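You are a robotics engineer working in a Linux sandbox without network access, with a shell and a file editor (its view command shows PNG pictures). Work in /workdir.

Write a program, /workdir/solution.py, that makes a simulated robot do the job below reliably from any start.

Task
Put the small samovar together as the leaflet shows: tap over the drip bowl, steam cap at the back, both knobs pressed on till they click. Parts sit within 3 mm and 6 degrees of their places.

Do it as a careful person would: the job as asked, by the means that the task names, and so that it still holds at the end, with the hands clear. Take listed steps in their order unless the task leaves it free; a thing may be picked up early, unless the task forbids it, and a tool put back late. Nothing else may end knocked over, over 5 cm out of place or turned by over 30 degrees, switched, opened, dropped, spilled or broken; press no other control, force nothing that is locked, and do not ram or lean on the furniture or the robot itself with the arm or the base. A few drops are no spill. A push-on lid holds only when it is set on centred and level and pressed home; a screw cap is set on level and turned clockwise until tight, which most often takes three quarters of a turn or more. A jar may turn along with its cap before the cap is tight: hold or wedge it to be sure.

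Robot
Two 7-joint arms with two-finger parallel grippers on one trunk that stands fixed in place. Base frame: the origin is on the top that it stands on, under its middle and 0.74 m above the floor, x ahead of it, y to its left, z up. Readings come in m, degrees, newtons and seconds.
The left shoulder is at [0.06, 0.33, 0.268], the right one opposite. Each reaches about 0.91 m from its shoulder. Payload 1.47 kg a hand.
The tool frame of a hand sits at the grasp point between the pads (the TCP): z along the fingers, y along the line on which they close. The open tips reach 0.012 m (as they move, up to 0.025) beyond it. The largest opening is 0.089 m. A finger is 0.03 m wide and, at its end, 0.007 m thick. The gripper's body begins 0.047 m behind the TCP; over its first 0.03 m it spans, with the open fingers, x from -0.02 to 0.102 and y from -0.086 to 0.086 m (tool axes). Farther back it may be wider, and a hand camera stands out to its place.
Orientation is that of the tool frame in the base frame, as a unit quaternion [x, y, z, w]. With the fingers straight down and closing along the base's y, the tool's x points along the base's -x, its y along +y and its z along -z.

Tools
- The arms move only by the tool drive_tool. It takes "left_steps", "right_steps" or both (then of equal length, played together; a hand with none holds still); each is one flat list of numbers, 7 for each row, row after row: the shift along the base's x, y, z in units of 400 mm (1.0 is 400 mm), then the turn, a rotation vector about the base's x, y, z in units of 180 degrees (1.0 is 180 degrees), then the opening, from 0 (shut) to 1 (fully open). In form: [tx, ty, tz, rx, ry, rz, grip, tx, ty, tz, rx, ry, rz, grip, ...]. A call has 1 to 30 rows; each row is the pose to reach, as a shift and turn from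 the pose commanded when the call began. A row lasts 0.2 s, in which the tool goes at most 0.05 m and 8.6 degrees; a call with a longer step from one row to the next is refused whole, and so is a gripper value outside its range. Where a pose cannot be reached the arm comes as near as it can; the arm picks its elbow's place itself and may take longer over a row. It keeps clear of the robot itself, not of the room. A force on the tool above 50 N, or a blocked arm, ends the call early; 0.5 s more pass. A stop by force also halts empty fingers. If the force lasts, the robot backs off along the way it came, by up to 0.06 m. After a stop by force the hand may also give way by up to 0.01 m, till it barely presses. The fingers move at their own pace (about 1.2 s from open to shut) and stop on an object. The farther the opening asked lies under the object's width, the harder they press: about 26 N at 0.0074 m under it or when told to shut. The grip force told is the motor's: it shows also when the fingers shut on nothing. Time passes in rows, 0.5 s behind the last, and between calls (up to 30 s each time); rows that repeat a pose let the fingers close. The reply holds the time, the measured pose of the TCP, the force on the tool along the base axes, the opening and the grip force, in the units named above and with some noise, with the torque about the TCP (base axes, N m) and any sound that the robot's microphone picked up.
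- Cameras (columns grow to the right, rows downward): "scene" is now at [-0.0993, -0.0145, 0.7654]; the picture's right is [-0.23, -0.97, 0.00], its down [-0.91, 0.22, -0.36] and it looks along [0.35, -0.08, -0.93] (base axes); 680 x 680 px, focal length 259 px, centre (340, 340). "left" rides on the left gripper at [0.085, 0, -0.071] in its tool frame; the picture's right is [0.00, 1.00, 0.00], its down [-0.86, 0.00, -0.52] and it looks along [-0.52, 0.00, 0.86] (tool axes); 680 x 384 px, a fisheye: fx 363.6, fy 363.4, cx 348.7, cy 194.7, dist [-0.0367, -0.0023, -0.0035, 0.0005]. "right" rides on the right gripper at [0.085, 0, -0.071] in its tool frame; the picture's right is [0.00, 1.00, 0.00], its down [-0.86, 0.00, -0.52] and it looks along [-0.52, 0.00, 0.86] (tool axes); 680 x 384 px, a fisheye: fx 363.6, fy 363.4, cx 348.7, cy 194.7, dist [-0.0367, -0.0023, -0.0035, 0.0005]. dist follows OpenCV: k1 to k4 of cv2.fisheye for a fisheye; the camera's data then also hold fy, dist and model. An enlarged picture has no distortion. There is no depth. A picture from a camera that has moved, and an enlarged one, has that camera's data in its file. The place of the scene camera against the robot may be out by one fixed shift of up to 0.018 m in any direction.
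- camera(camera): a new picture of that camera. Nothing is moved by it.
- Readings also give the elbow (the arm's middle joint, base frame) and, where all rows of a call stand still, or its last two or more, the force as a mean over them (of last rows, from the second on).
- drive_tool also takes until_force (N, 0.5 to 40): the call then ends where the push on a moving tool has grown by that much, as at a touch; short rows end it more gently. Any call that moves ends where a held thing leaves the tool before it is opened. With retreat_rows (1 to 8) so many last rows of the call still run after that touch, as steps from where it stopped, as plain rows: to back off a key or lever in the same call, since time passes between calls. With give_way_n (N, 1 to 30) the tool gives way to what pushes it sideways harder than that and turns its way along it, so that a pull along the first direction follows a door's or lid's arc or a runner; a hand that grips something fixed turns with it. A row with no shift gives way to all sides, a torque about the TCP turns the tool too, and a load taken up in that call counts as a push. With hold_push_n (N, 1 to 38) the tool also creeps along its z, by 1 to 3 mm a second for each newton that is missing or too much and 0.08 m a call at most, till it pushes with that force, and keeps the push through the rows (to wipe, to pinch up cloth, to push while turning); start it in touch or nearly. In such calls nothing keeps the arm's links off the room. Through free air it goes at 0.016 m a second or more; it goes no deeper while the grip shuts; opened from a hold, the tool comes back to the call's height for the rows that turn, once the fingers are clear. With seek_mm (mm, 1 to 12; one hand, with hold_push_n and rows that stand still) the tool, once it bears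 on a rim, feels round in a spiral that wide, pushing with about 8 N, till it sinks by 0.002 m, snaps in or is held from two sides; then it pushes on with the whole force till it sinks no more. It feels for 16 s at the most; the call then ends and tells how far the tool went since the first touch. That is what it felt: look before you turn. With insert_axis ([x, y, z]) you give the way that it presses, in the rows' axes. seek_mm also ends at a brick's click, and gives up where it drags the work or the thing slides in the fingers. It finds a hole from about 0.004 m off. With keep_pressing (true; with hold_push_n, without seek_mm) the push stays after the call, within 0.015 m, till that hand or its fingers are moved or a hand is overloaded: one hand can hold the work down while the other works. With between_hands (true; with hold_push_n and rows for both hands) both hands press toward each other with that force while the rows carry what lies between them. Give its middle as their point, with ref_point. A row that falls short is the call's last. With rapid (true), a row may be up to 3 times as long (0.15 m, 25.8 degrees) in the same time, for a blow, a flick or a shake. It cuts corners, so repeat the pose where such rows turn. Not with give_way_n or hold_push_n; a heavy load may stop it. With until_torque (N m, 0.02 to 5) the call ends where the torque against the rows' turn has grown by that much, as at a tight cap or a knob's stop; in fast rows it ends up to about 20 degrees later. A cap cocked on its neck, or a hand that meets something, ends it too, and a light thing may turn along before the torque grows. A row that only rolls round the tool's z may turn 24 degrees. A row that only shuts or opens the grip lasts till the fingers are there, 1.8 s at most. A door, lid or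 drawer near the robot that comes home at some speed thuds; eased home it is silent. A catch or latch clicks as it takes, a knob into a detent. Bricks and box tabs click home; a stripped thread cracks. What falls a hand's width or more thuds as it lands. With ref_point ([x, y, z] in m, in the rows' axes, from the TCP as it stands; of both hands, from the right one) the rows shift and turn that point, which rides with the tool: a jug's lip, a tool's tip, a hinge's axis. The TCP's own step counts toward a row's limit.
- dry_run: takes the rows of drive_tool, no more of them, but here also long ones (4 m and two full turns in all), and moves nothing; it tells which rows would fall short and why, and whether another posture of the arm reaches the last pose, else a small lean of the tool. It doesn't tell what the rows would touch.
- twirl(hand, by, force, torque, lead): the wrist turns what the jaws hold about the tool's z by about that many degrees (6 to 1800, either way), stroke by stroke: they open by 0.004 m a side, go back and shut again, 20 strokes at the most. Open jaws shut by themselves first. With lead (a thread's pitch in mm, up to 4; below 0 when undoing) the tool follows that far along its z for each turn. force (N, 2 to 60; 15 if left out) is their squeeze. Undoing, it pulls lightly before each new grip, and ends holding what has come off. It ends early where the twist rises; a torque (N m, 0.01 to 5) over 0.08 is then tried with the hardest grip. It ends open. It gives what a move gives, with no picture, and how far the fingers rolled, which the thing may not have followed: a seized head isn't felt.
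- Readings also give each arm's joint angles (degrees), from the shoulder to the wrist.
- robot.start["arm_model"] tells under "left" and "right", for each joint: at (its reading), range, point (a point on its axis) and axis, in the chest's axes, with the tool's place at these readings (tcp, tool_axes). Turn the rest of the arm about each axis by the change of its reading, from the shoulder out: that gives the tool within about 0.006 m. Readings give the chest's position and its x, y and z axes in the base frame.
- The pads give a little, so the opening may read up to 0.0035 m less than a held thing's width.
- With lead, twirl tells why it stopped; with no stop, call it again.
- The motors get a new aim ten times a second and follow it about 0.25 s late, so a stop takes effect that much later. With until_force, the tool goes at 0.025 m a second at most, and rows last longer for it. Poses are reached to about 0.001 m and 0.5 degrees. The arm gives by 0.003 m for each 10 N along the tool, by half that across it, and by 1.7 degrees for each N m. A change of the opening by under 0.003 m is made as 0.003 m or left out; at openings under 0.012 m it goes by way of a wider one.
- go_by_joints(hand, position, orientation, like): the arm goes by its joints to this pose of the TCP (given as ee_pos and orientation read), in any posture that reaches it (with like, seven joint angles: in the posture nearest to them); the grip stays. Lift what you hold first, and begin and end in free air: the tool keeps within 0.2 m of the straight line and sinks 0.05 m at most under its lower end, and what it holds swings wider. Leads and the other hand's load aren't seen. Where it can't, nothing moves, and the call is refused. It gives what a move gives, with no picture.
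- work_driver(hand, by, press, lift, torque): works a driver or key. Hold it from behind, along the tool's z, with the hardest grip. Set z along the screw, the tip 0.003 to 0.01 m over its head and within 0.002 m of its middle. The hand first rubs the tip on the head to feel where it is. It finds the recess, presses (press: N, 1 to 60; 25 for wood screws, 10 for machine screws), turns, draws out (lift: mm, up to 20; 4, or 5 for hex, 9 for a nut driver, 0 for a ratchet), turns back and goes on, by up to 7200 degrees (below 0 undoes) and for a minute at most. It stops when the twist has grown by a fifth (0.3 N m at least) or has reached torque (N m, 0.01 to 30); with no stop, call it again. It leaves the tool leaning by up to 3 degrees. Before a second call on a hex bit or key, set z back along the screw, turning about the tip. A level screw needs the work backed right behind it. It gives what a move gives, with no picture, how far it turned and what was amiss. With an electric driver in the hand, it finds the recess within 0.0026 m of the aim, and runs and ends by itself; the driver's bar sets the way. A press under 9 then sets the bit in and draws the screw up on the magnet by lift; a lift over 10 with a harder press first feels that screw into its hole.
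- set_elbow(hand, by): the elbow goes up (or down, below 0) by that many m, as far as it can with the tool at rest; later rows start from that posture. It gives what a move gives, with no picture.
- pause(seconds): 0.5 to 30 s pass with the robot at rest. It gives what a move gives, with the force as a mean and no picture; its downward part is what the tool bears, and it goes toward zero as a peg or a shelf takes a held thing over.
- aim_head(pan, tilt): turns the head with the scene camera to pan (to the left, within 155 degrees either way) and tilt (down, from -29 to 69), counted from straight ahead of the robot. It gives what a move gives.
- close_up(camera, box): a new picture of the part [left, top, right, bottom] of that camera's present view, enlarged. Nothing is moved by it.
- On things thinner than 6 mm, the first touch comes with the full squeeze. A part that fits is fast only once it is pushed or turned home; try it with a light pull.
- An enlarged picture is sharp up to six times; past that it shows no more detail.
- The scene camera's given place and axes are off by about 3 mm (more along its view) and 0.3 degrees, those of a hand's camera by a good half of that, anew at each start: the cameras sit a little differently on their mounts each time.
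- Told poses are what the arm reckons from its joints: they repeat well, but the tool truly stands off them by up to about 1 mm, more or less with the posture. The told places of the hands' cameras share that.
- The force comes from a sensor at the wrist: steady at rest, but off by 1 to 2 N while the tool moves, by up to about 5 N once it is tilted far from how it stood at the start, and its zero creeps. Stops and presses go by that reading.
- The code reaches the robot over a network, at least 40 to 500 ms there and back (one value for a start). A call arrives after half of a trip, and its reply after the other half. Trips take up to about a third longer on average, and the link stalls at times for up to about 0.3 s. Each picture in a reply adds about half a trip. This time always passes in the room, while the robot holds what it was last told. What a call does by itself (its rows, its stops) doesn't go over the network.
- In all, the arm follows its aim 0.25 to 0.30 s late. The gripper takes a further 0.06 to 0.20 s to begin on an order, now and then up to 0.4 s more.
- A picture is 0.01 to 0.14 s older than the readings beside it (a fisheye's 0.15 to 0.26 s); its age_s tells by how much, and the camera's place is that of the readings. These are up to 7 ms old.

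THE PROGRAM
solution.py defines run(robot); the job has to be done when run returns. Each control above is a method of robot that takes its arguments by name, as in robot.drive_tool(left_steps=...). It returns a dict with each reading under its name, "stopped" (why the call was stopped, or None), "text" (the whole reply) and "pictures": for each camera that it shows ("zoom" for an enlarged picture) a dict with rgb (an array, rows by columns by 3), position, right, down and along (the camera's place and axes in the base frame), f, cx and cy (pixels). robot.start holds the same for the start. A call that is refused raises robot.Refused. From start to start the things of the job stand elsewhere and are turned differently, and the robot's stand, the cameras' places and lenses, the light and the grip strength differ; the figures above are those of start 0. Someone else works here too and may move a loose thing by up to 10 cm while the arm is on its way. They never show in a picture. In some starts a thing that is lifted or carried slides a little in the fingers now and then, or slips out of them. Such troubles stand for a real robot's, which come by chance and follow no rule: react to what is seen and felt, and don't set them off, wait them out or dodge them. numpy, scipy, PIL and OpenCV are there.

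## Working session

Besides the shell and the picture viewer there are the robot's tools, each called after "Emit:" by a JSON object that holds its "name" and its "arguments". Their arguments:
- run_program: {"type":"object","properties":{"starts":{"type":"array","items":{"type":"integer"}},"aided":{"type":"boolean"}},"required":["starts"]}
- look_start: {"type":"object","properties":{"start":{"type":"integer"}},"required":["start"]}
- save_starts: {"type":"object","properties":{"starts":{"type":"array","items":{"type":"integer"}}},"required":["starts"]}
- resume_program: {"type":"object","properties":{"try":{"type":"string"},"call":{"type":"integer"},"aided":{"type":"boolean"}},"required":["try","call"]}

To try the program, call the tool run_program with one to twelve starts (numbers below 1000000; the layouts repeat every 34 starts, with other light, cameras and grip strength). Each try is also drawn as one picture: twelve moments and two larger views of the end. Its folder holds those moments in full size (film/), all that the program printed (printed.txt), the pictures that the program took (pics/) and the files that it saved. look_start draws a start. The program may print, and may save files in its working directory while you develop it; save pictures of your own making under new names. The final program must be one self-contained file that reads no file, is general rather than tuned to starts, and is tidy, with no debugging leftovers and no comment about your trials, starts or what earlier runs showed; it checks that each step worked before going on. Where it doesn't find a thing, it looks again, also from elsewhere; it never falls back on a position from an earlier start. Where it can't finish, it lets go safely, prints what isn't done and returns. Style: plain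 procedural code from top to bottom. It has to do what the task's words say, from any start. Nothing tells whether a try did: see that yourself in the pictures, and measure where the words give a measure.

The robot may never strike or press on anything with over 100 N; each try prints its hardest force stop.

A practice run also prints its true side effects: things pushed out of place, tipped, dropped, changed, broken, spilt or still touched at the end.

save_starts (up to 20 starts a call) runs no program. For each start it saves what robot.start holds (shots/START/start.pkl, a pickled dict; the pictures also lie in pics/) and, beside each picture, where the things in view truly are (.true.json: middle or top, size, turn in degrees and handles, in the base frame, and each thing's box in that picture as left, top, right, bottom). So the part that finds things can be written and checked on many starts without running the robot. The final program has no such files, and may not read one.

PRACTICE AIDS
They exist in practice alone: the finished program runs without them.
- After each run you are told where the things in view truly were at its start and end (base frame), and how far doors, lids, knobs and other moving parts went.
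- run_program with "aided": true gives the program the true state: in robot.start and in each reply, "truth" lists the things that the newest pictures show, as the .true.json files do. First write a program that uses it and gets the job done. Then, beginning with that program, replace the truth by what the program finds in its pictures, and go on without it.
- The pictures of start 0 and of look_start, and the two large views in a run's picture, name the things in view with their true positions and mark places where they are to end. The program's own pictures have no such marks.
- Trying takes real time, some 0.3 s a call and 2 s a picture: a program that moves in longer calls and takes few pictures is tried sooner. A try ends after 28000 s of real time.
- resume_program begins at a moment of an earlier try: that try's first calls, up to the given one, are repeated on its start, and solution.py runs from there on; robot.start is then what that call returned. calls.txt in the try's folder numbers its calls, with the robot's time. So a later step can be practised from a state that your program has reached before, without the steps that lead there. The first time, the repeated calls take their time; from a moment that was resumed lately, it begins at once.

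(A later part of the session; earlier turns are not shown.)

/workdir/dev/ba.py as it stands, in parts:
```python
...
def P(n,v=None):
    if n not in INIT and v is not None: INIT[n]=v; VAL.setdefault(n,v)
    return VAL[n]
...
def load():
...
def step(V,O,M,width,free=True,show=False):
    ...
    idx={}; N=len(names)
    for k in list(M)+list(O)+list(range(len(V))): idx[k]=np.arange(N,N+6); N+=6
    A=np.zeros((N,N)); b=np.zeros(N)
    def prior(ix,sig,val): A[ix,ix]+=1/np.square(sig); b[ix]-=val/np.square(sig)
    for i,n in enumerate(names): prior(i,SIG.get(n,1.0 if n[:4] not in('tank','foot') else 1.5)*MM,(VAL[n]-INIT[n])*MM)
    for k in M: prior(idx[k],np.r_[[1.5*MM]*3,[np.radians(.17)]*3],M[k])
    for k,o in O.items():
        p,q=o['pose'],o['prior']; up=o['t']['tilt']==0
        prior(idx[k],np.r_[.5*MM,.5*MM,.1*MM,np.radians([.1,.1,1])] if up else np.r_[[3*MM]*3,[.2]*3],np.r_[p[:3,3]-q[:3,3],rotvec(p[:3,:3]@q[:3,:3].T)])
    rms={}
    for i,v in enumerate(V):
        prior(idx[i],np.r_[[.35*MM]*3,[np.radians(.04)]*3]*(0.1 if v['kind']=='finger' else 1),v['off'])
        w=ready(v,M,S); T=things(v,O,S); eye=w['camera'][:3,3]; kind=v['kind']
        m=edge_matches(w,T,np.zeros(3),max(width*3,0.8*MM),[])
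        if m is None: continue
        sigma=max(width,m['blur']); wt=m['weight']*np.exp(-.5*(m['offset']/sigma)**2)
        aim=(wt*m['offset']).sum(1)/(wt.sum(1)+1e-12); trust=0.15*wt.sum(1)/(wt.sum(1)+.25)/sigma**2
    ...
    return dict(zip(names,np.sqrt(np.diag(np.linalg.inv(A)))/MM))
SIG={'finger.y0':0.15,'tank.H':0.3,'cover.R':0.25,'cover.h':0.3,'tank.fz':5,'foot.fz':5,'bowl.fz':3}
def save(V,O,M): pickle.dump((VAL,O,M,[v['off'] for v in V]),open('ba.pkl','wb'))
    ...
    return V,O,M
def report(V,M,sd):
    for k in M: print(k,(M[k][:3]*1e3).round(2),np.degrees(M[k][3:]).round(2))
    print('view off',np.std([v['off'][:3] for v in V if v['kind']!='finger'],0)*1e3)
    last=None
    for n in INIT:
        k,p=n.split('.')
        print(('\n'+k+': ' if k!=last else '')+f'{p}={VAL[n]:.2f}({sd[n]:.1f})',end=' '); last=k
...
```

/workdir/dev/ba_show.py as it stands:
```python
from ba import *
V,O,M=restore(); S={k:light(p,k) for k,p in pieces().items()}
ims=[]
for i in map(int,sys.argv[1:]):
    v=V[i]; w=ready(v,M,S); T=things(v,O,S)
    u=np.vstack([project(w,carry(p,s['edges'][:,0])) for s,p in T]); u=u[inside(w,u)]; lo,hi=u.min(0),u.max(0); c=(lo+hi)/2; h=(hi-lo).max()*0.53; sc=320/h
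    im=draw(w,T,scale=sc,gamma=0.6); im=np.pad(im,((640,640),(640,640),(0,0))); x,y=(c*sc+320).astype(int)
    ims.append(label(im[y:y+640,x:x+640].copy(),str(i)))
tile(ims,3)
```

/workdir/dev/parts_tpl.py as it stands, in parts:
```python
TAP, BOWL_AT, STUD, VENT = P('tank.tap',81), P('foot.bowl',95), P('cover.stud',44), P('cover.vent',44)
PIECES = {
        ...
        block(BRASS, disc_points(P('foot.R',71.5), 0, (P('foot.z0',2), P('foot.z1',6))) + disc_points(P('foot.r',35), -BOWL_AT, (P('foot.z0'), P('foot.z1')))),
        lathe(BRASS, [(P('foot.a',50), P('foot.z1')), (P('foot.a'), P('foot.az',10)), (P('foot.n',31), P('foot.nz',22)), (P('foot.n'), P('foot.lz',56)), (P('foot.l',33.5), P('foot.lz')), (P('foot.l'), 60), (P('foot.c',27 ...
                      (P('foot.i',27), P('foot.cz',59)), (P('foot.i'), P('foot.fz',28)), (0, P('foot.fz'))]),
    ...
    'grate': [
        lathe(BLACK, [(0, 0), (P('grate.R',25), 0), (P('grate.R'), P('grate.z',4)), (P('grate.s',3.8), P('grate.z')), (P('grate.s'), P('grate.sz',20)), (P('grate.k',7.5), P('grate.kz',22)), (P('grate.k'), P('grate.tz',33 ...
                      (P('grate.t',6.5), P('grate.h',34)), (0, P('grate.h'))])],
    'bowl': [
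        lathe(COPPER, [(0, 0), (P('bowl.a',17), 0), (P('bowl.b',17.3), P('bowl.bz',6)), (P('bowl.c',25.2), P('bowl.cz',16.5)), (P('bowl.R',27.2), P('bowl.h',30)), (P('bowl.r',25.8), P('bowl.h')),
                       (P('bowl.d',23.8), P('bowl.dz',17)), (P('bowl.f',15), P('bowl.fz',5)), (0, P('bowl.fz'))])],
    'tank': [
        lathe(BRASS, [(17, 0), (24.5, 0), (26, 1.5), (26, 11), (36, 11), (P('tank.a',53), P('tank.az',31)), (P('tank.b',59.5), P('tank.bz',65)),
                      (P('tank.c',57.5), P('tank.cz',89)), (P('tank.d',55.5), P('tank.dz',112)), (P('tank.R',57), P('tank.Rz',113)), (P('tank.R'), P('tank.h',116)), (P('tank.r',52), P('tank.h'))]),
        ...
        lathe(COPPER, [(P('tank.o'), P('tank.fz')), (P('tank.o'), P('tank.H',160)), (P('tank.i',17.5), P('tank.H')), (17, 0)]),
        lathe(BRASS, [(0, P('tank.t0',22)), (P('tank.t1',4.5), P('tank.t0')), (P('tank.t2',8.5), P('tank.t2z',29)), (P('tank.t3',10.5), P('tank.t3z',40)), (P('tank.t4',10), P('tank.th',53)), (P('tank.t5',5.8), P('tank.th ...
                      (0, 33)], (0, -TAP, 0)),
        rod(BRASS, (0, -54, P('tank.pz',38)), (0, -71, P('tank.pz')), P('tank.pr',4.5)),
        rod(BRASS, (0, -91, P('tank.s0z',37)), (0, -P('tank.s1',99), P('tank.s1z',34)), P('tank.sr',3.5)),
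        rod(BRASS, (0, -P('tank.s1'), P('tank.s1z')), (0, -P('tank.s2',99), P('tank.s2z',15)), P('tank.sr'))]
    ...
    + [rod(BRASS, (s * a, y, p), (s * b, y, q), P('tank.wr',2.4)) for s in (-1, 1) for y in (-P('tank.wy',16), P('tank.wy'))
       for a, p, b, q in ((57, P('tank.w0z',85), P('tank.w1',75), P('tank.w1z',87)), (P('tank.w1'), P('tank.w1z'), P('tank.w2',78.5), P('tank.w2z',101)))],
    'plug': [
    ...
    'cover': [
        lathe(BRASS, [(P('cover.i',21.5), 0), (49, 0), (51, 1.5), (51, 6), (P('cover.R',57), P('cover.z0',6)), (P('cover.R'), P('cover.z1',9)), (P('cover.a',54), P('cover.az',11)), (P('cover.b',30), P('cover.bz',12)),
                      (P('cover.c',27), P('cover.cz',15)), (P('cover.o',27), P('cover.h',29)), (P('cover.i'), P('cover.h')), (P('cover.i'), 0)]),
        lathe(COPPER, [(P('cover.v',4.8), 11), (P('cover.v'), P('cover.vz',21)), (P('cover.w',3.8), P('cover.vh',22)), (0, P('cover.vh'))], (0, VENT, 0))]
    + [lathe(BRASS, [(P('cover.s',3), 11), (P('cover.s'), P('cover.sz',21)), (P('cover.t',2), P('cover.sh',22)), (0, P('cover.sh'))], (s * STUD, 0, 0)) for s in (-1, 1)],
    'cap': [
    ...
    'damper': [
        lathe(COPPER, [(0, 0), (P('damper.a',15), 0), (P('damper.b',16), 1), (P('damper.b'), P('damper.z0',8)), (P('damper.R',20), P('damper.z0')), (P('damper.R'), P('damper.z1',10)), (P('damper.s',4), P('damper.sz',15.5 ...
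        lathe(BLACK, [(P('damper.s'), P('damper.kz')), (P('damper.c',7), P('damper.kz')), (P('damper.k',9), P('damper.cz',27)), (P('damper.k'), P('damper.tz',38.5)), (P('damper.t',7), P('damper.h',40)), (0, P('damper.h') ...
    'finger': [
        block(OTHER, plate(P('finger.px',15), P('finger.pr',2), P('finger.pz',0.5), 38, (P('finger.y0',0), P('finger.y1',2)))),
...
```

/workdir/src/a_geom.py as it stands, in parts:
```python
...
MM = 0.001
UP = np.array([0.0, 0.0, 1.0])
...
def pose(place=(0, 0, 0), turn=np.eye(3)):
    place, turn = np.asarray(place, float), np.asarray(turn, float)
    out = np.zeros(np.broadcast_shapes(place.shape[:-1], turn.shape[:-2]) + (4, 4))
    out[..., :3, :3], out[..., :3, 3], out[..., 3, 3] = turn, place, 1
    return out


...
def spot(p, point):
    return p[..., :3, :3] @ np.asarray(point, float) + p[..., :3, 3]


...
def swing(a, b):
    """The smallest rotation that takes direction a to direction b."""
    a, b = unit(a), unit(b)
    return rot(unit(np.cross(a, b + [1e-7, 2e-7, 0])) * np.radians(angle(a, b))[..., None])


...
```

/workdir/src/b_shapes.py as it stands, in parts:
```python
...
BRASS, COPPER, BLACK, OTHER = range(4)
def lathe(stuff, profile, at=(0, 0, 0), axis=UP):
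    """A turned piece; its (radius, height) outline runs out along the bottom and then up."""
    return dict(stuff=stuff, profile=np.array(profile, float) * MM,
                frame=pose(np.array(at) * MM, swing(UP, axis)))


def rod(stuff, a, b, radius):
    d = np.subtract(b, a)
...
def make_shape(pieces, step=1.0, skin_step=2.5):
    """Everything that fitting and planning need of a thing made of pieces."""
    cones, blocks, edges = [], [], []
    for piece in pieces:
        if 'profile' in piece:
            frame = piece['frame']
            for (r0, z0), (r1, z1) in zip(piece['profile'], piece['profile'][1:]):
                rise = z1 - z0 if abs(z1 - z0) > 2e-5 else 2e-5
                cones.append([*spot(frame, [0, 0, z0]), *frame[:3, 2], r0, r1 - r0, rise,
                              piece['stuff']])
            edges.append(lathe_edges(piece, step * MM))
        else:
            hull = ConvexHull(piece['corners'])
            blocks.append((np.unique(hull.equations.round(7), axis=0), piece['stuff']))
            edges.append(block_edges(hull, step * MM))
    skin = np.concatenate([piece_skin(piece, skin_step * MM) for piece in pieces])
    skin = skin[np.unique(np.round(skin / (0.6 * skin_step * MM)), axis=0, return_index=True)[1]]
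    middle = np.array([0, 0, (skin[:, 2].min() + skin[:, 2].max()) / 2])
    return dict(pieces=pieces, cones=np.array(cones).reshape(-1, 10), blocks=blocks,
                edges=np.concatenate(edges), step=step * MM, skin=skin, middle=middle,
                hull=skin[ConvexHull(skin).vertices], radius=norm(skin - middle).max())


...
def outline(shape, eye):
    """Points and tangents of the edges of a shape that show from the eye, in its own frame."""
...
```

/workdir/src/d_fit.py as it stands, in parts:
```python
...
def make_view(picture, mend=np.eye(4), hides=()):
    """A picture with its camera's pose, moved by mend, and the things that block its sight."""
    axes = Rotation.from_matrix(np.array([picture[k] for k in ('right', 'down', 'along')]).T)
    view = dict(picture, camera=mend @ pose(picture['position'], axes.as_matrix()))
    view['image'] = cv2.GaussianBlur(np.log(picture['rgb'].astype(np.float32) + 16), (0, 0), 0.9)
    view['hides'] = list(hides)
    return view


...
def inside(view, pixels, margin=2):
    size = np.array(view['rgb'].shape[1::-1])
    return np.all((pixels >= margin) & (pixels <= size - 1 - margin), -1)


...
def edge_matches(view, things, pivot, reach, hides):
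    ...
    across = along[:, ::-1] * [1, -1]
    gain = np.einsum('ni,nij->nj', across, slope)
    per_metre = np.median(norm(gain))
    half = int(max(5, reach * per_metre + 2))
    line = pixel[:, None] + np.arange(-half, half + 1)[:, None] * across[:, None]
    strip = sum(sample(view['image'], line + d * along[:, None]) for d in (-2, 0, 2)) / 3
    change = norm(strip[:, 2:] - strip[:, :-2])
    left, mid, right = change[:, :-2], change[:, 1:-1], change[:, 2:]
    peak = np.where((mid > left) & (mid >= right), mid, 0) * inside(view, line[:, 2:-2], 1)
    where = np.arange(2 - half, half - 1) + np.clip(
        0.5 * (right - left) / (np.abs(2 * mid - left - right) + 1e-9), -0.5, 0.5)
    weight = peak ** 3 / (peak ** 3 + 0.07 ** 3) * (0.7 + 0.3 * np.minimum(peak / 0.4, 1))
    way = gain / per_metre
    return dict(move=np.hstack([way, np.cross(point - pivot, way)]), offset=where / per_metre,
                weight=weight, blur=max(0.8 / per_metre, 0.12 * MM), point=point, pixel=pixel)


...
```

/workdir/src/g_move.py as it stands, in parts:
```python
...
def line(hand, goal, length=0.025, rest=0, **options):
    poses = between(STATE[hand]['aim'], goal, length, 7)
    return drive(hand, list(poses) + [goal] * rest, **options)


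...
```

View /tmp/a.png

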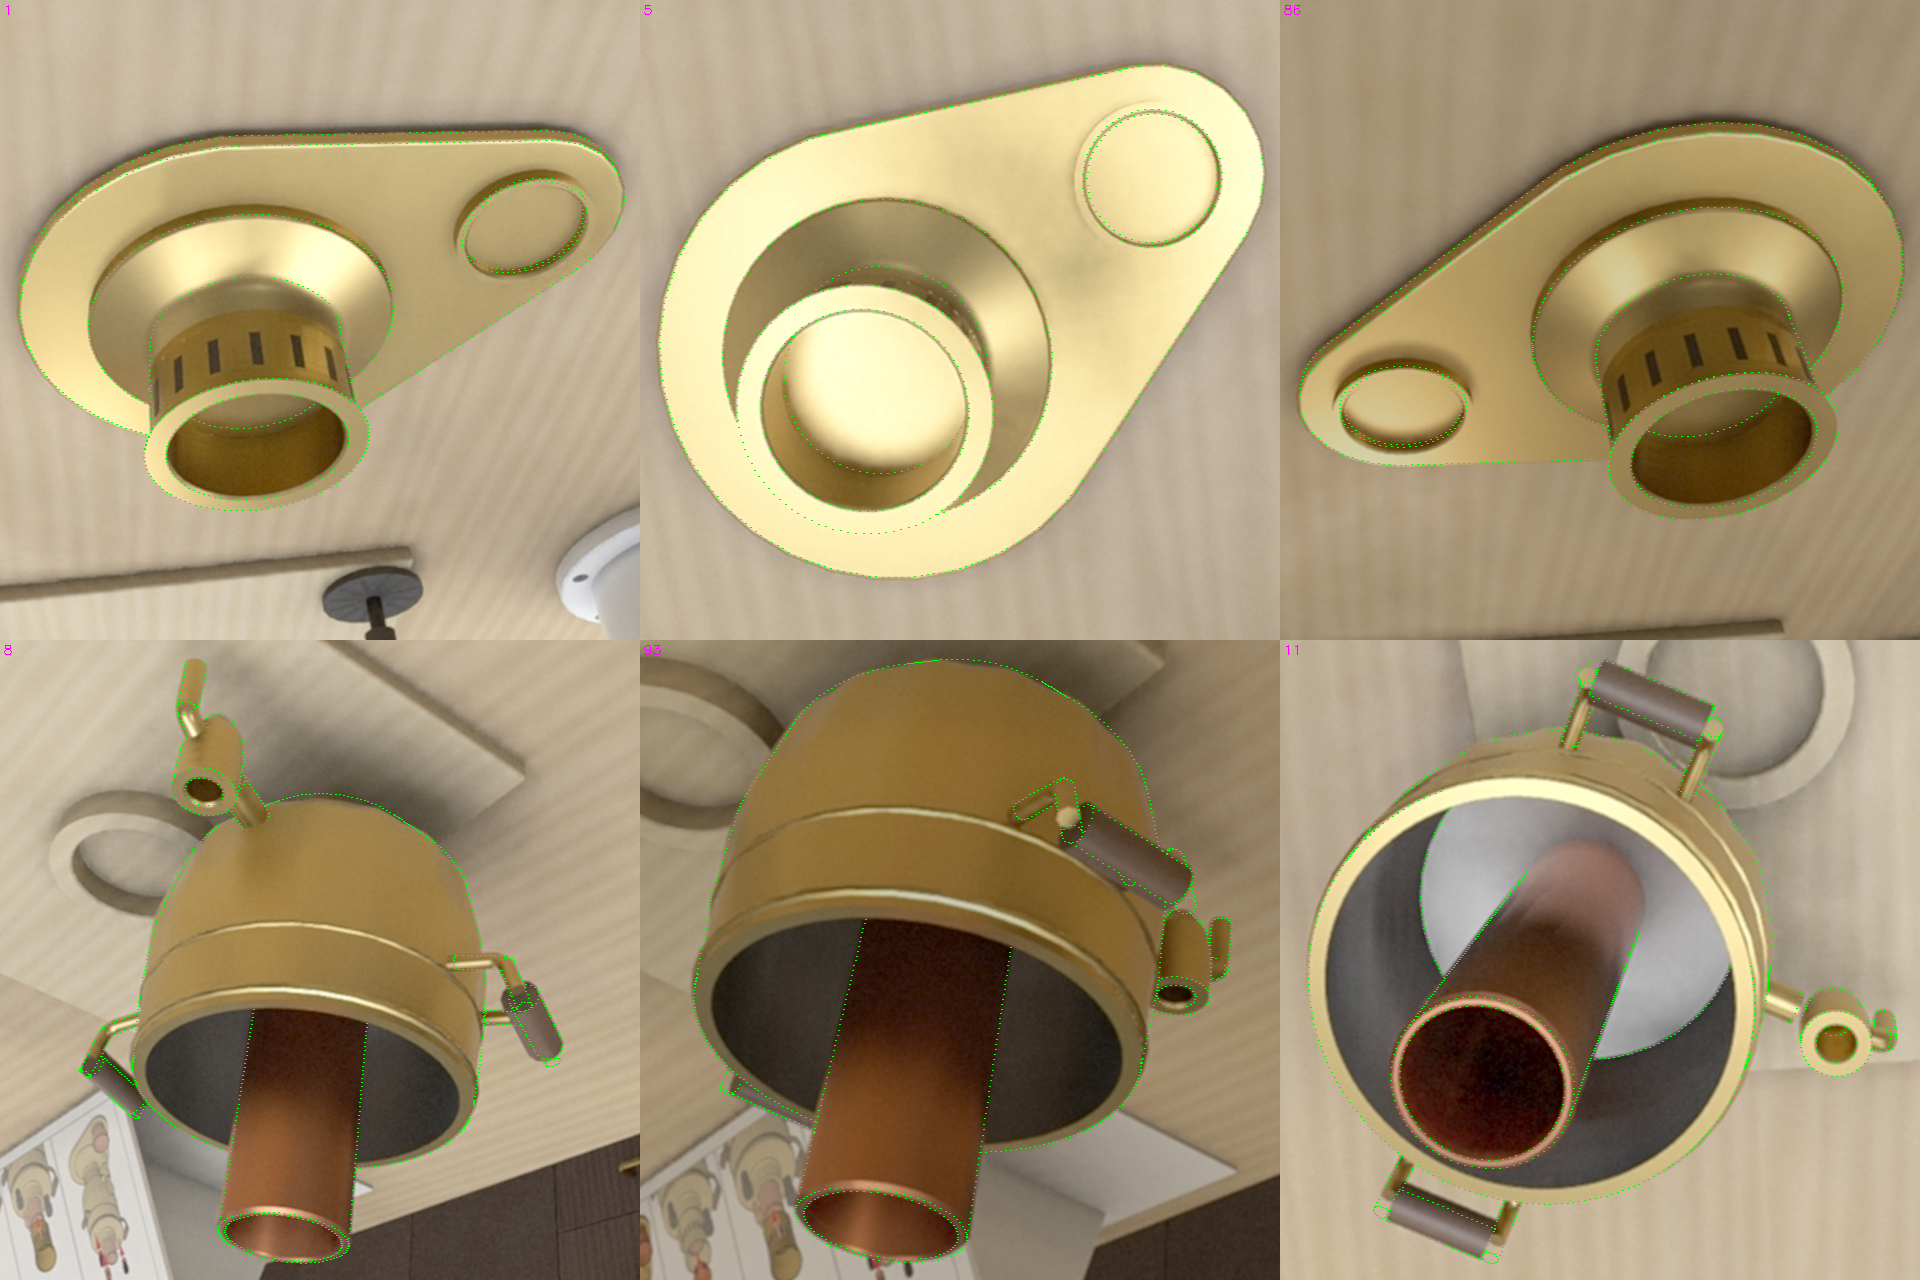

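```bash
cd /workdir && python3 - <<'E'
import re,pickle
s=open('src/b_shapes.py').read()
s=s.replace('''    """A turned piece; its (radius, height) outline runs out along the bottom and then up."""
    return dict(stuff=stuff, profile=np.array(profile, float) * MM,
                frame=pose(np.array(at) * MM, swing(UP, axis)))''','''    """A turned piece; its (radius, height) outline runs out along the bottom and then up.

    stuff is given once, or for each stretch of the outline.
    """
    return dict(stuff=np.broadcast_to(stuff, len(profile) - 1), profile=np.array(profile) * MM,
                frame=pose(np.array(at) * MM, swing(UP, axis)))''')
s=s.replace('''            frame = piece['frame']
            for (r0, z0), (r1, z1) in zip(piece['profile'], piece['profile'][1:]):
                rise = z1 - z0 if abs(z1 - z0) > 2e-5 else 2e-5
                cones.append([*spot(frame, [0, 0, z0]), *frame[:3, 2], r0, r1 - r0, rise,
                              piece['stuff']])''','''            frame, profile = piece['frame'], piece['profile']
            for (r0, z0), (r1, z1), stuff in zip(profile, profile[1:], piece['stuff']):
                rise = z1 - z0 if abs(z1 - z0) > 2e-5 else 2e-5
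                cones.append([*spot(frame, [0, 0, z0]), *frame[:3, 2], r0, r1 - r0, rise, stuff])''')
open('src/b_shapes.py','w').write(s)
s=open('src/d_fit.py').read()
s=s.replace("cv2.GaussianBlur(np.log(picture['rgb'].astype(np.float32) + 16), (0, 0), 0.9)","cv2.GaussianBlur(picture['rgb'].astype(np.float32), (0, 0), 0.9)")
s=s.replace('''    peak = np.where((mid > left) & (mid >= right), mid, 0) * inside(view, line[:, 2:-2], 1)
''','''    peak = mid / (strip[:, 2:-2].mean(2) + 16) * ((mid > left) & (mid >= right))
    peak *= inside(view, line[:, 2:-2], 1)
''')
open('src/d_fit.py','w').write(s)
val=pickle.load(open('dev/ba.pkl','rb'))[0]
t=open('dev/parts_tpl.py').read()
keep={'bowl.r':25.6,'bowl.R':27.0,'bowl.h':30,'grate.tz':32,'grate.t':6.5,'grate.h':33.5,'plug.cz':20,'plug.dz':22.6,'cap.t':2.8,'cap.h':24,'crown.f':22.5}
t=re.sub(r"P\('([\w.]+)',([\d.]+)\)",lambda m:f"P('{m[1]}',{keep.get(m[1],round(val[m[1]],1))})",t)
a=t.index("        lathe(BRASS, [(P('foot.a'"); b=t.index("    'grate'")
t=t[:a]+'''        lathe(BRASS, [(51, P('foot.z1')), (P('foot.a',49.8), P('foot.z1')), (P('foot.a'), P('foot.az',11.9)), (P('foot.n',31), P('foot.nz',21)), (P('foot.n'), P('foot.lz',54)), (P('foot.l',33), P('foot.h',60)),
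                      (P('foot.i',26.8), P('foot.h')), (P('foot.i'), P('foot.fz',32)), (0, P('foot.fz'))]),
        lathe(BRASS, [(23, P('foot.z1')), (P('foot.ro',22), P('foot.z1')), (P('foot.ro'), P('foot.rz',11)), (P('foot.ri',18.8), P('foot.rz')), (P('foot.ri'), P('foot.z1')), (17, P('foot.z1'))], (0, -BOWL_AT, 0))],
'''+t[b:]
a=t.index("        lathe(BRASS, [(17, 0), (24.5"); b=t.index("        lathe(BRASS, [(0, P('tank.t0'")
t=t[:a]+'''        lathe([BRASS] * 11 + [OTHER] * 3 + [COPPER] * 3,
              [(17, 0), (24.5, 0), (26, 1.5), (26, 11), (36, 11), (P('tank.a',52.8), P('tank.az',32)), (P('tank.b',58.5), P('tank.bz',60.8)),
               (P('tank.c',57.9), P('tank.cz',86.9)), (P('tank.d',55), P('tank.dz',106)), (P('tank.R',56), P('tank.Rz',110)), (P('tank.e',54.8), P('tank.h',112)), (P('tank.r',50.2), P('tank.h')),
               (P('tank.g',53), 65), (P('tank.f',49.1), P('tank.fz',32.4)), (P('tank.o',19.8), P('tank.fz')), (P('tank.o'), P('tank.H',160)), (P('tank.i',17.4), P('tank.H')), (17, 0)]),
'''+t[b:]
a=t.index("        lathe(COPPER, [(0, 0), (P('damper.a'"); b=t.index("    'finger'")
d=t[a:b].replace("lathe(COPPER,","lathe([COPPER] * 7 + [BLACK] * 5,").replace("]),\n        lathe(BLACK, [(P('damper.s'), P('damper.kz')),",",")
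t=t[:a]+d+t[b:]
open('dev/parts_tpl.py','w').write(t)
E
cd dev && time python3 ba.py | tail -22 && python3 ba_show.py 1 8 11 17 19 24 57 58 64
```

```text
0.0002 {'foot': (0.2, 0.7), 'tank': (0.22, 0.68), 'bowl': (0.11, 0.72), 'grate': (0.11, 0.73), 'finger': (0.12, 0.62), 'plug': (0.1, 0.7), 'cover': (0.1, 0.68), 'cap': (0.09, 0.74), 'crown': (0.1, 0.72), 'damper': (0.09, 0.74), 'knob': (0.09, 0.72)}
0.0002 {'foot': (0.2, 0.7), 'tank': (0.21, 0.69), 'bowl': (0.1, 0.72), 'grate': (0.1, 0.73), 'finger': (0.11, 0.63), 'plug': (0.09, 0.72), 'cover': (0.09, 0.68), 'cap': (0.08, 0.74), 'crown': (0.09, 0.73), 'damper': (0.09, 0.74), 'knob': (0.09, 0.73)}
('009_start11', 'left') [ 0.48 -1.19  1.24] [0.18 0.12 0.04]
('009_start11', 'right') [-0.87 -0.66  0.96] [-0.07 -0.14 -0.11]
('009_start5', 'left') [ 2.02 -0.23 -2.25] [0.12 0.01 0.01]
('009_start5', 'right') [ 2.94  0.83 -5.63] [-0.15 -0.02  0.14]
view off [0.1454 0.1744 0.1381]

tank: tap=83.83(0.1) 
foot: bowl=95.64(0.1) 
cover: stud=42.84(0.0) vent=42.85(0.0) 
foot: R=70.69(0.1) z0=1.75(0.3) z1=6.51(0.2) r=32.81(0.0) a=49.53(0.0) az=12.33(0.3) n=31.08(0.1) nz=18.04(0.3) lz=53.96(0.7) l=32.95(0.0) h=59.81(0.2) i=26.83(0.0) fz=33.95(0.3) ro=20.03(0.1) rz=11.35(0.3) ri=20.04(0.0) 
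grate: R=24.70(0.0) z=4.75(0.1) s=3.88(0.0) sz=20.00(1.0) k=7.38(0.0) kz=21.71(0.1) tz=31.53(0.5) t=7.12(0.0) h=32.89(0.1) 
bowl: a=17.47(0.1) b=17.30(0.7) bz=6.75(0.7) c=25.60(0.1) cz=15.66(0.2) R=26.78(0.0) h=30.66(0.2) r=26.72(0.0) d=24.01(0.3) dz=17.00(1.0) f=15.41(0.0) fz=3.90(0.2) 
tank: a=52.56(0.2) az=31.71(0.5) b=58.22(0.1) bz=57.92(0.7) c=58.03(0.1) cz=85.30(0.8) d=54.43(0.1) dz=105.82(1.0) R=54.92(0.0) Rz=111.91(0.1) e=54.92(0.0) h=111.90(0.1) r=50.70(0.0) g=53.00(1.5) f=48.98(0.1) fz=32.17(0.3) o=19.41(0.0) H=159.86(0.1) i=17.46(0.0) t0=22.84(1.2) t1=3.69(0.9) t2=8.88(0.2) t2z=31.11(0.8) t3=9.68(0.2) t3z=38.67(1.4) t4=10.01(0.1) th=54.04(0.2) t5=6.03(0.1) pz=38.21(0.4) pr=5.00(0.1) s0z=40.55(0.9) s1=100.95(0.2) s1z=34.24(0.4) sr=3.35(0.1) s2=101.79(0.2) s2z=16.30(0.5) hx=75.86(0.1) hy=13.94(0.1) hz=97.02(0.2) hr=5.55(0.0) wy=15.93(0.0) w0z=81.07(0.3) w1=72.43(0.2) w1z=85.27(0.3) w2=77.63(0.1) w2z=102.15(0.2) wr=2.22(0.0) 
plug: a=4.00(1.0) s=4.93(0.0) sz=0.58(0.3) cz=22.45(0.2) c=7.89(0.0) dz=22.47(0.2) e=4.01(1.0) ez=26.02(1.0) t=2.28(0.0) b0=4.29(0.6) b0z=24.40(0.8) b1=13.36(0.0) b1z=36.63(0.2) b2=9.91(0.1) b2z=46.83(0.2) h=52.97(0.2) 
cover: i=21.04(0.0) R=56.65(0.0) z0=5.89(0.1) z1=8.25(0.8) a=56.75(0.0) az=9.12(0.1) b=30.00(1.0) bz=12.00(1.0) c=24.98(0.1) cz=9.26(0.2) o=26.93(0.0) h=28.07(0.1) v=4.92(0.0) vz=19.85(0.1) w=3.74(0.0) vh=21.07(0.1) s=2.96(0.0) sz=19.04(0.1) t=1.91(0.0) sh=20.11(0.1) 
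cap: i=5.50(1.0) iz=1.00(1.0) c=6.26(0.1) R=8.85(0.0) z=15.55(0.1) n=2.88(0.1) nz=19.96(0.1) k=3.50(0.0) kz=22.59(0.3) t=3.25(0.0) h=23.47(0.1) 
knob: i=3.33(0.2) iz=1.21(0.7) c=3.98(0.0) a=6.93(0.0) b=7.39(0.0) bz=9.93(0.1) d=9.50(0.0) dz=13.46(0.1) e=9.00(0.0) ez=22.30(0.0) f=5.09(0.2) fz=24.65(0.1) h=25.07(0.1) 
crown: a=20.84(0.0) b=25.87(0.1) c=24.62(0.1) cz=13.59(0.8) d=26.32(0.2) dz=29.66(0.7) R=29.38(0.0) h=39.65(0.1) r=26.82(0.0) e=23.62(0.3) ez=28.93(1.0) f=20.60(0.0) fz=14.47(0.1) i=20.58(0.0) 
damper: a=14.95(0.2) b=15.81(0.1) z0=7.71(0.2) R=19.84(0.0) z1=9.73(0.2) s=3.95(0.1) sz=14.69(0.2) kz=23.67(0.5) c=5.80(0.6) k=8.82(0.0) cz=26.49(0.2) tz=37.43(0.2) t=7.18(0.0) h=39.40(0.2) 
finger: px=14.55(0.0) pr=1.92(0.1) pz=1.08(0.1) y0=-0.03(0.0) y1=1.79(0.0) mx=15.81(0.0) mr=2.10(0.3) mz=0.38(0.3) y2=6.91(0.0) bx=8.05(0.1) y3=13.69(0.0) bz=11.83(0.1) 
real	2m10.680s
user	2m41.455s
sys	0m1.106s
```

View /tmp/a.png

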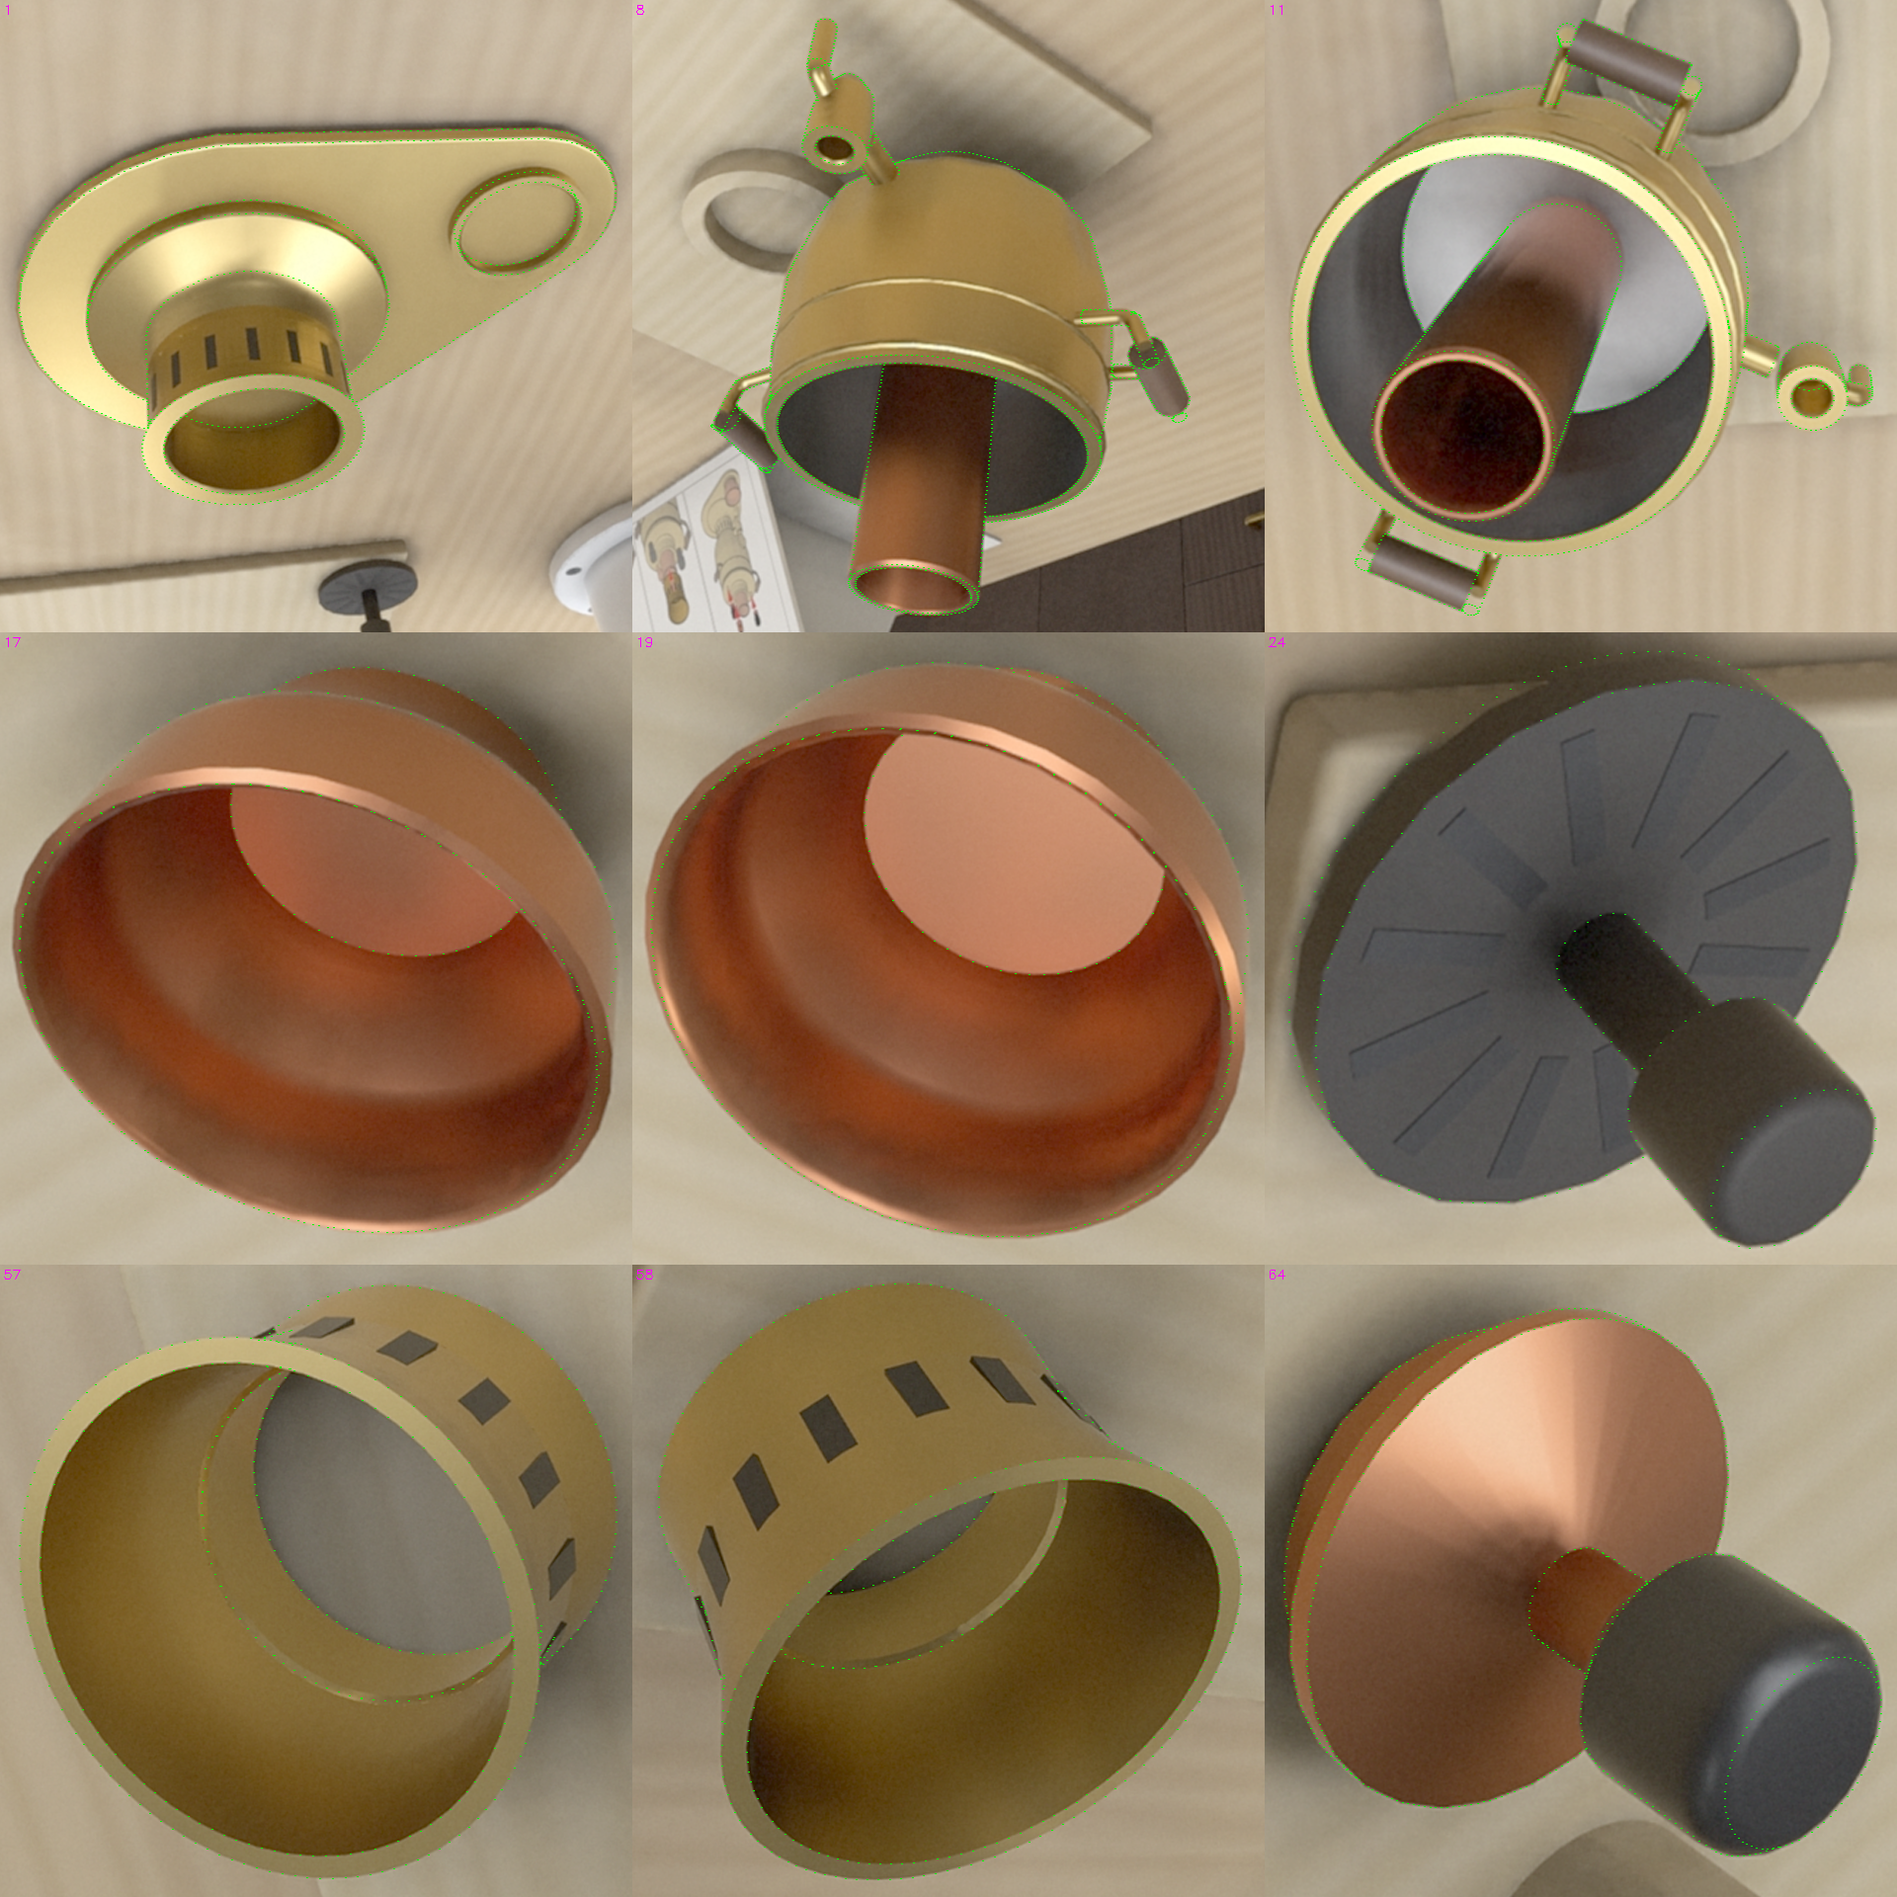

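```bash
cd /workdir && python3 - <<'E'
import re,pickle
val=pickle.load(open('dev/ba.pkl','rb'))[0]
t=open('dev/parts_tpl.py').read()
keep={'bowl.r':26.3,'bowl.R':27.3,'bowl.h':30.2,'foot.ro':21.4,'foot.ri':18.6,'crown.f':21.7,'tank.tap':84,'foot.bowl':96,'cover.stud':43,'cover.vent':43,'foot.h':60,'tank.H':160,'tank.h':112,'cover.h':29,
 'cap.h':24,'grate.h':34,'grate.tz':32.3,'grate.t':6.5,'plug.h':54,'damper.h':40,'crown.h':40,'knob.h':25,'cover.z1':10,'cover.cz':10,'cover.z0':6.5,'cover.vz':20.7,'cover.vh':22,'cover.sz':20,'cover.sh':21,'cap.t':2.8,'plug.cz':20.5,'plug.dz':23.2,'tank.w2z':100,'tank.w2':76.5,'tank.s0z':37}
t=re.sub(r"P\('([\w.]+)',([\d.]+)\)",lambda m:f"P('{m[1]}',{keep.get(m[1],round(val[m[1]],1))})",t)
t=re.sub(r"\(P\('cover.a',[\d.]+\), P\('cover.az',[\d.]+\)\), \(P\('cover.b',[\d.]+\), P\('cover.bz',[\d.]+\)\),","",t)
t=re.sub(r"P\('cover.cz',[\d.]+\)","P('cover.z1')",t)
t=t.replace("(51, 6), (P('cover.R'","(51, P('cover.z0',6.5)), (P('cover.R'").replace(", 11), (P('cover.v')",", P('cover.z1')), (P('cover.v')").replace(", 11), (P('cover.s')",", P('cover.z1')), (P('cover.s')")
t=t.replace("(P('bowl.R',27.3), P('bowl.h',30.2)), (P('bowl.r',26.3), P('bowl.h'))","(P('bowl.R',27.3), P('bowl.Rz',29.3)), (P('bowl.r',26.3), P('bowl.h',30.2))")
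t=re.sub(r"\(P\('tank.d',[\d.]+\), P\('tank.dz',[\d.]+\)\), \(P\('tank.R',[\d.]+\), P\('tank.Rz',[\d.]+\)\), ","",t).replace("[BRASS] * 11","[BRASS] * 9")
open('dev/parts_tpl.py','w').write(t)
s=open('dev/ba.py').read()
s=s.replace("SIG={'finger.y0':0.15,'tank.H':0.3,'cover.R':0.25,'cover.h':0.3,","SIG={**{k:0.003 for k in 'bowl.r bowl.R foot.ro foot.ri crown.f plug.cz tank.w2z'.split()},**{k:0.01 for k in 'tank.tap foot.bowl cover.stud cover.vent foot.h tank.h tank.H bowl.Rz'.split()},**{k+'.h':0.1 for k in 'cover cap grate plug damper crown knob bowl'.split()},'finger.y0':0.15,")
s=s.replace("np.r_[.5*MM,.5*MM,.1*MM,","np.r_[.7*MM,.7*MM,.7*MM,")
s=s.replace("def report(V,M,sd):","def report(V,M,sd,O):\n    print([(k[1],((o['pose']-o['prior'])[:3,3]*1e3).round(1).tolist()) for k,o in O.items() if o['t']['tilt']==0])").replace("report(V,M,sd)\n","report(V,M,sd,O)\n")
open('dev/ba.py','w').write(s)
E
cd dev && time python3 ba.py | tail -22 && python3 ba_show.py 32 36 41 39 48 49 69 73 83
```

```text
0.0002 {'foot': (0.23, 0.66), 'tank': (0.23, 0.68), 'bowl': (0.13, 0.69), 'grate': (0.11, 0.72), 'finger': (0.11, 0.63), 'plug': (0.09, 0.72), 'cover': (0.1, 0.68), 'cap': (0.08, 0.74), 'crown': (0.07, 0.75), 'damper': (0.09, 0.74), 'knob': (0.09, 0.73)}
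[('foot', [-0.4, -0.9, -0.3]), ('tank', [-0.7, 0.1, -0.6]), ('bowl', [-0.2, -0.4, 2.3]), ('grate', [0.3, 0.3, -0.0]), ('plug', [-0.1, 0.3, -0.6]), ('cover', [0.2, -0.2, -0.8]), ('crown', [-0.5, -0.5, -0.9]), ('damper', [-0.8, 0.3, -0.5]), ('foot', [0.1, -0.1, -0.1]), ('tank', [1.2, 0.1, -0.2]), ('bowl', [-0.1, 0.3, 1.7]), ('grate', [0.2, -0.3, 0.1]), ('plug', [-0.0, -0.0, -0.8]), ('cover', [-0.2, 0.3, -0.4]), ('cap', [-0.2, 0.1, -0.6]), ('crown', [-0.2, 0.1, -0.8]), ('damper', [-0.3, -0.1, -0.3])]
('009_start11', 'left') [ 0.33 -1.2   1.29] [0.18 0.12 0.03]
('009_start11', 'right') [-0.89 -0.65  0.77] [-0.07 -0.1  -0.1 ]
('009_start5', 'left') [ 1.89 -0.26 -2.24] [ 0.13  0.02 -0.02]
('009_start5', 'right') [ 2.84  0.79 -5.87] [-0.15  0.07  0.11]
view off [0.2266 0.2636 0.1609]

tank: tap=84.00(0.0) 
foot: bowl=96.00(0.0) 
cover: stud=43.00(0.0) vent=43.00(0.0) 
foot: R=70.56(0.0) z0=1.85(0.2) z1=7.13(0.1) r=32.47(0.0) a=49.64(0.0) az=11.83(0.2) n=31.16(0.1) nz=18.33(0.3) lz=52.56(0.8) l=32.95(0.0) h=60.00(0.0) i=26.81(0.0) fz=34.26(0.2) ro=21.40(0.0) rz=7.92(0.1) ri=18.60(0.0) 
grate: R=24.67(0.0) z=4.93(0.1) s=3.88(0.0) sz=20.00(1.0) k=7.38(0.0) kz=21.89(0.1) tz=31.80(0.3) t=6.75(0.0) h=33.67(0.1) 
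bowl: a=17.34(0.1) b=17.27(0.6) bz=7.17(0.6) c=25.30(0.1) cz=15.43(0.2) R=27.30(0.0) Rz=29.30(0.0) r=26.30(0.0) h=30.26(0.0) d=23.89(0.3) dz=17.02(1.0) f=15.22(0.0) fz=3.81(0.1) 
tank: a=52.42(0.2) az=31.49(0.5) b=58.02(0.1) bz=56.10(0.7) c=58.10(0.1) cz=83.78(0.9) e=54.95(0.0) h=112.00(0.0) r=50.73(0.0) g=53.00(1.5) f=49.01(0.1) fz=32.22(0.3) o=19.43(0.0) H=160.00(0.0) i=17.46(0.0) t0=22.96(1.1) t1=3.72(0.8) t2=9.04(0.2) t2z=31.71(0.8) t3=9.59(0.2) t3z=38.54(1.5) t4=10.01(0.1) th=54.08(0.1) t5=6.03(0.1) pz=38.20(0.4) pr=4.99(0.1) s0z=40.41(0.9) s1=101.04(0.2) s1z=34.19(0.4) sr=3.36(0.1) s2=101.83(0.2) s2z=16.34(0.5) hx=75.90(0.0) hy=13.93(0.1) hz=97.11(0.1) hr=5.55(0.0) wy=15.93(0.0) w0z=81.02(0.2) w1=73.21(0.1) w1z=85.90(0.2) w2=75.34(0.1) w2z=100.00(0.0) wr=2.21(0.0) 
plug: a=3.88(0.3) s=4.91(0.0) sz=1.47(0.2) cz=20.50(0.0) c=7.87(0.0) dz=23.43(0.1) e=4.00(1.0) ez=26.00(1.0) t=2.26(0.0) b0=3.83(0.6) b0z=24.75(0.8) b1=13.36(0.0) b1z=37.58(0.1) b2=9.95(0.1) b2z=47.78(0.1) h=54.00(0.1) 
cover: i=21.11(0.0) z0=6.41(0.1) R=56.86(0.0) z1=9.47(0.1) c=25.12(0.0) o=26.98(0.0) h=28.51(0.1) v=4.92(0.0) vz=20.25(0.1) w=3.74(0.0) vh=21.50(0.1) s=2.93(0.0) sz=19.40(0.2) t=1.91(0.0) sh=20.49(0.1) 
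cap: i=5.50(1.0) iz=1.00(1.0) c=6.26(0.1) R=8.87(0.0) z=15.60(0.1) n=2.89(0.1) nz=20.03(0.1) k=3.52(0.0) kz=22.75(0.2) t=2.99(0.0) h=23.81(0.1) 
knob: i=3.31(0.2) iz=1.33(0.8) c=3.98(0.0) a=6.93(0.0) b=7.40(0.0) bz=9.92(0.1) d=9.53(0.0) dz=13.52(0.1) e=8.98(0.0) ez=22.37(0.0) f=4.97(0.2) fz=24.75(0.1) h=25.02(0.1) 
crown: a=20.86(0.0) b=26.00(0.0) c=24.69(0.1) cz=13.36(0.8) d=26.42(0.2) dz=30.03(0.7) R=29.51(0.0) h=39.89(0.1) r=26.94(0.0) e=23.50(0.2) ez=28.37(0.9) f=21.70(0.0) fz=12.97(0.1) i=20.76(0.0) 
damper: a=14.52(0.2) b=15.58(0.1) z0=8.11(0.1) R=19.85(0.0) z1=10.13(0.1) s=3.95(0.1) sz=15.10(0.2) kz=23.77(0.5) c=5.41(0.6) k=8.82(0.0) cz=26.92(0.1) tz=37.87(0.1) t=7.12(0.0) h=39.94(0.1) 
finger: px=14.54(0.0) pr=1.94(0.1) pz=1.14(0.1) y0=-0.04(0.0) y1=1.79(0.0) mx=15.76(0.0) mr=2.11(0.3) mz=0.40(0.3) y2=6.92(0.0) bx=7.95(0.1) y3=13.71(0.0) bz=11.82(0.1) 
real	1m59.712s
user	2m28.086s
sys	0m1.118s
```

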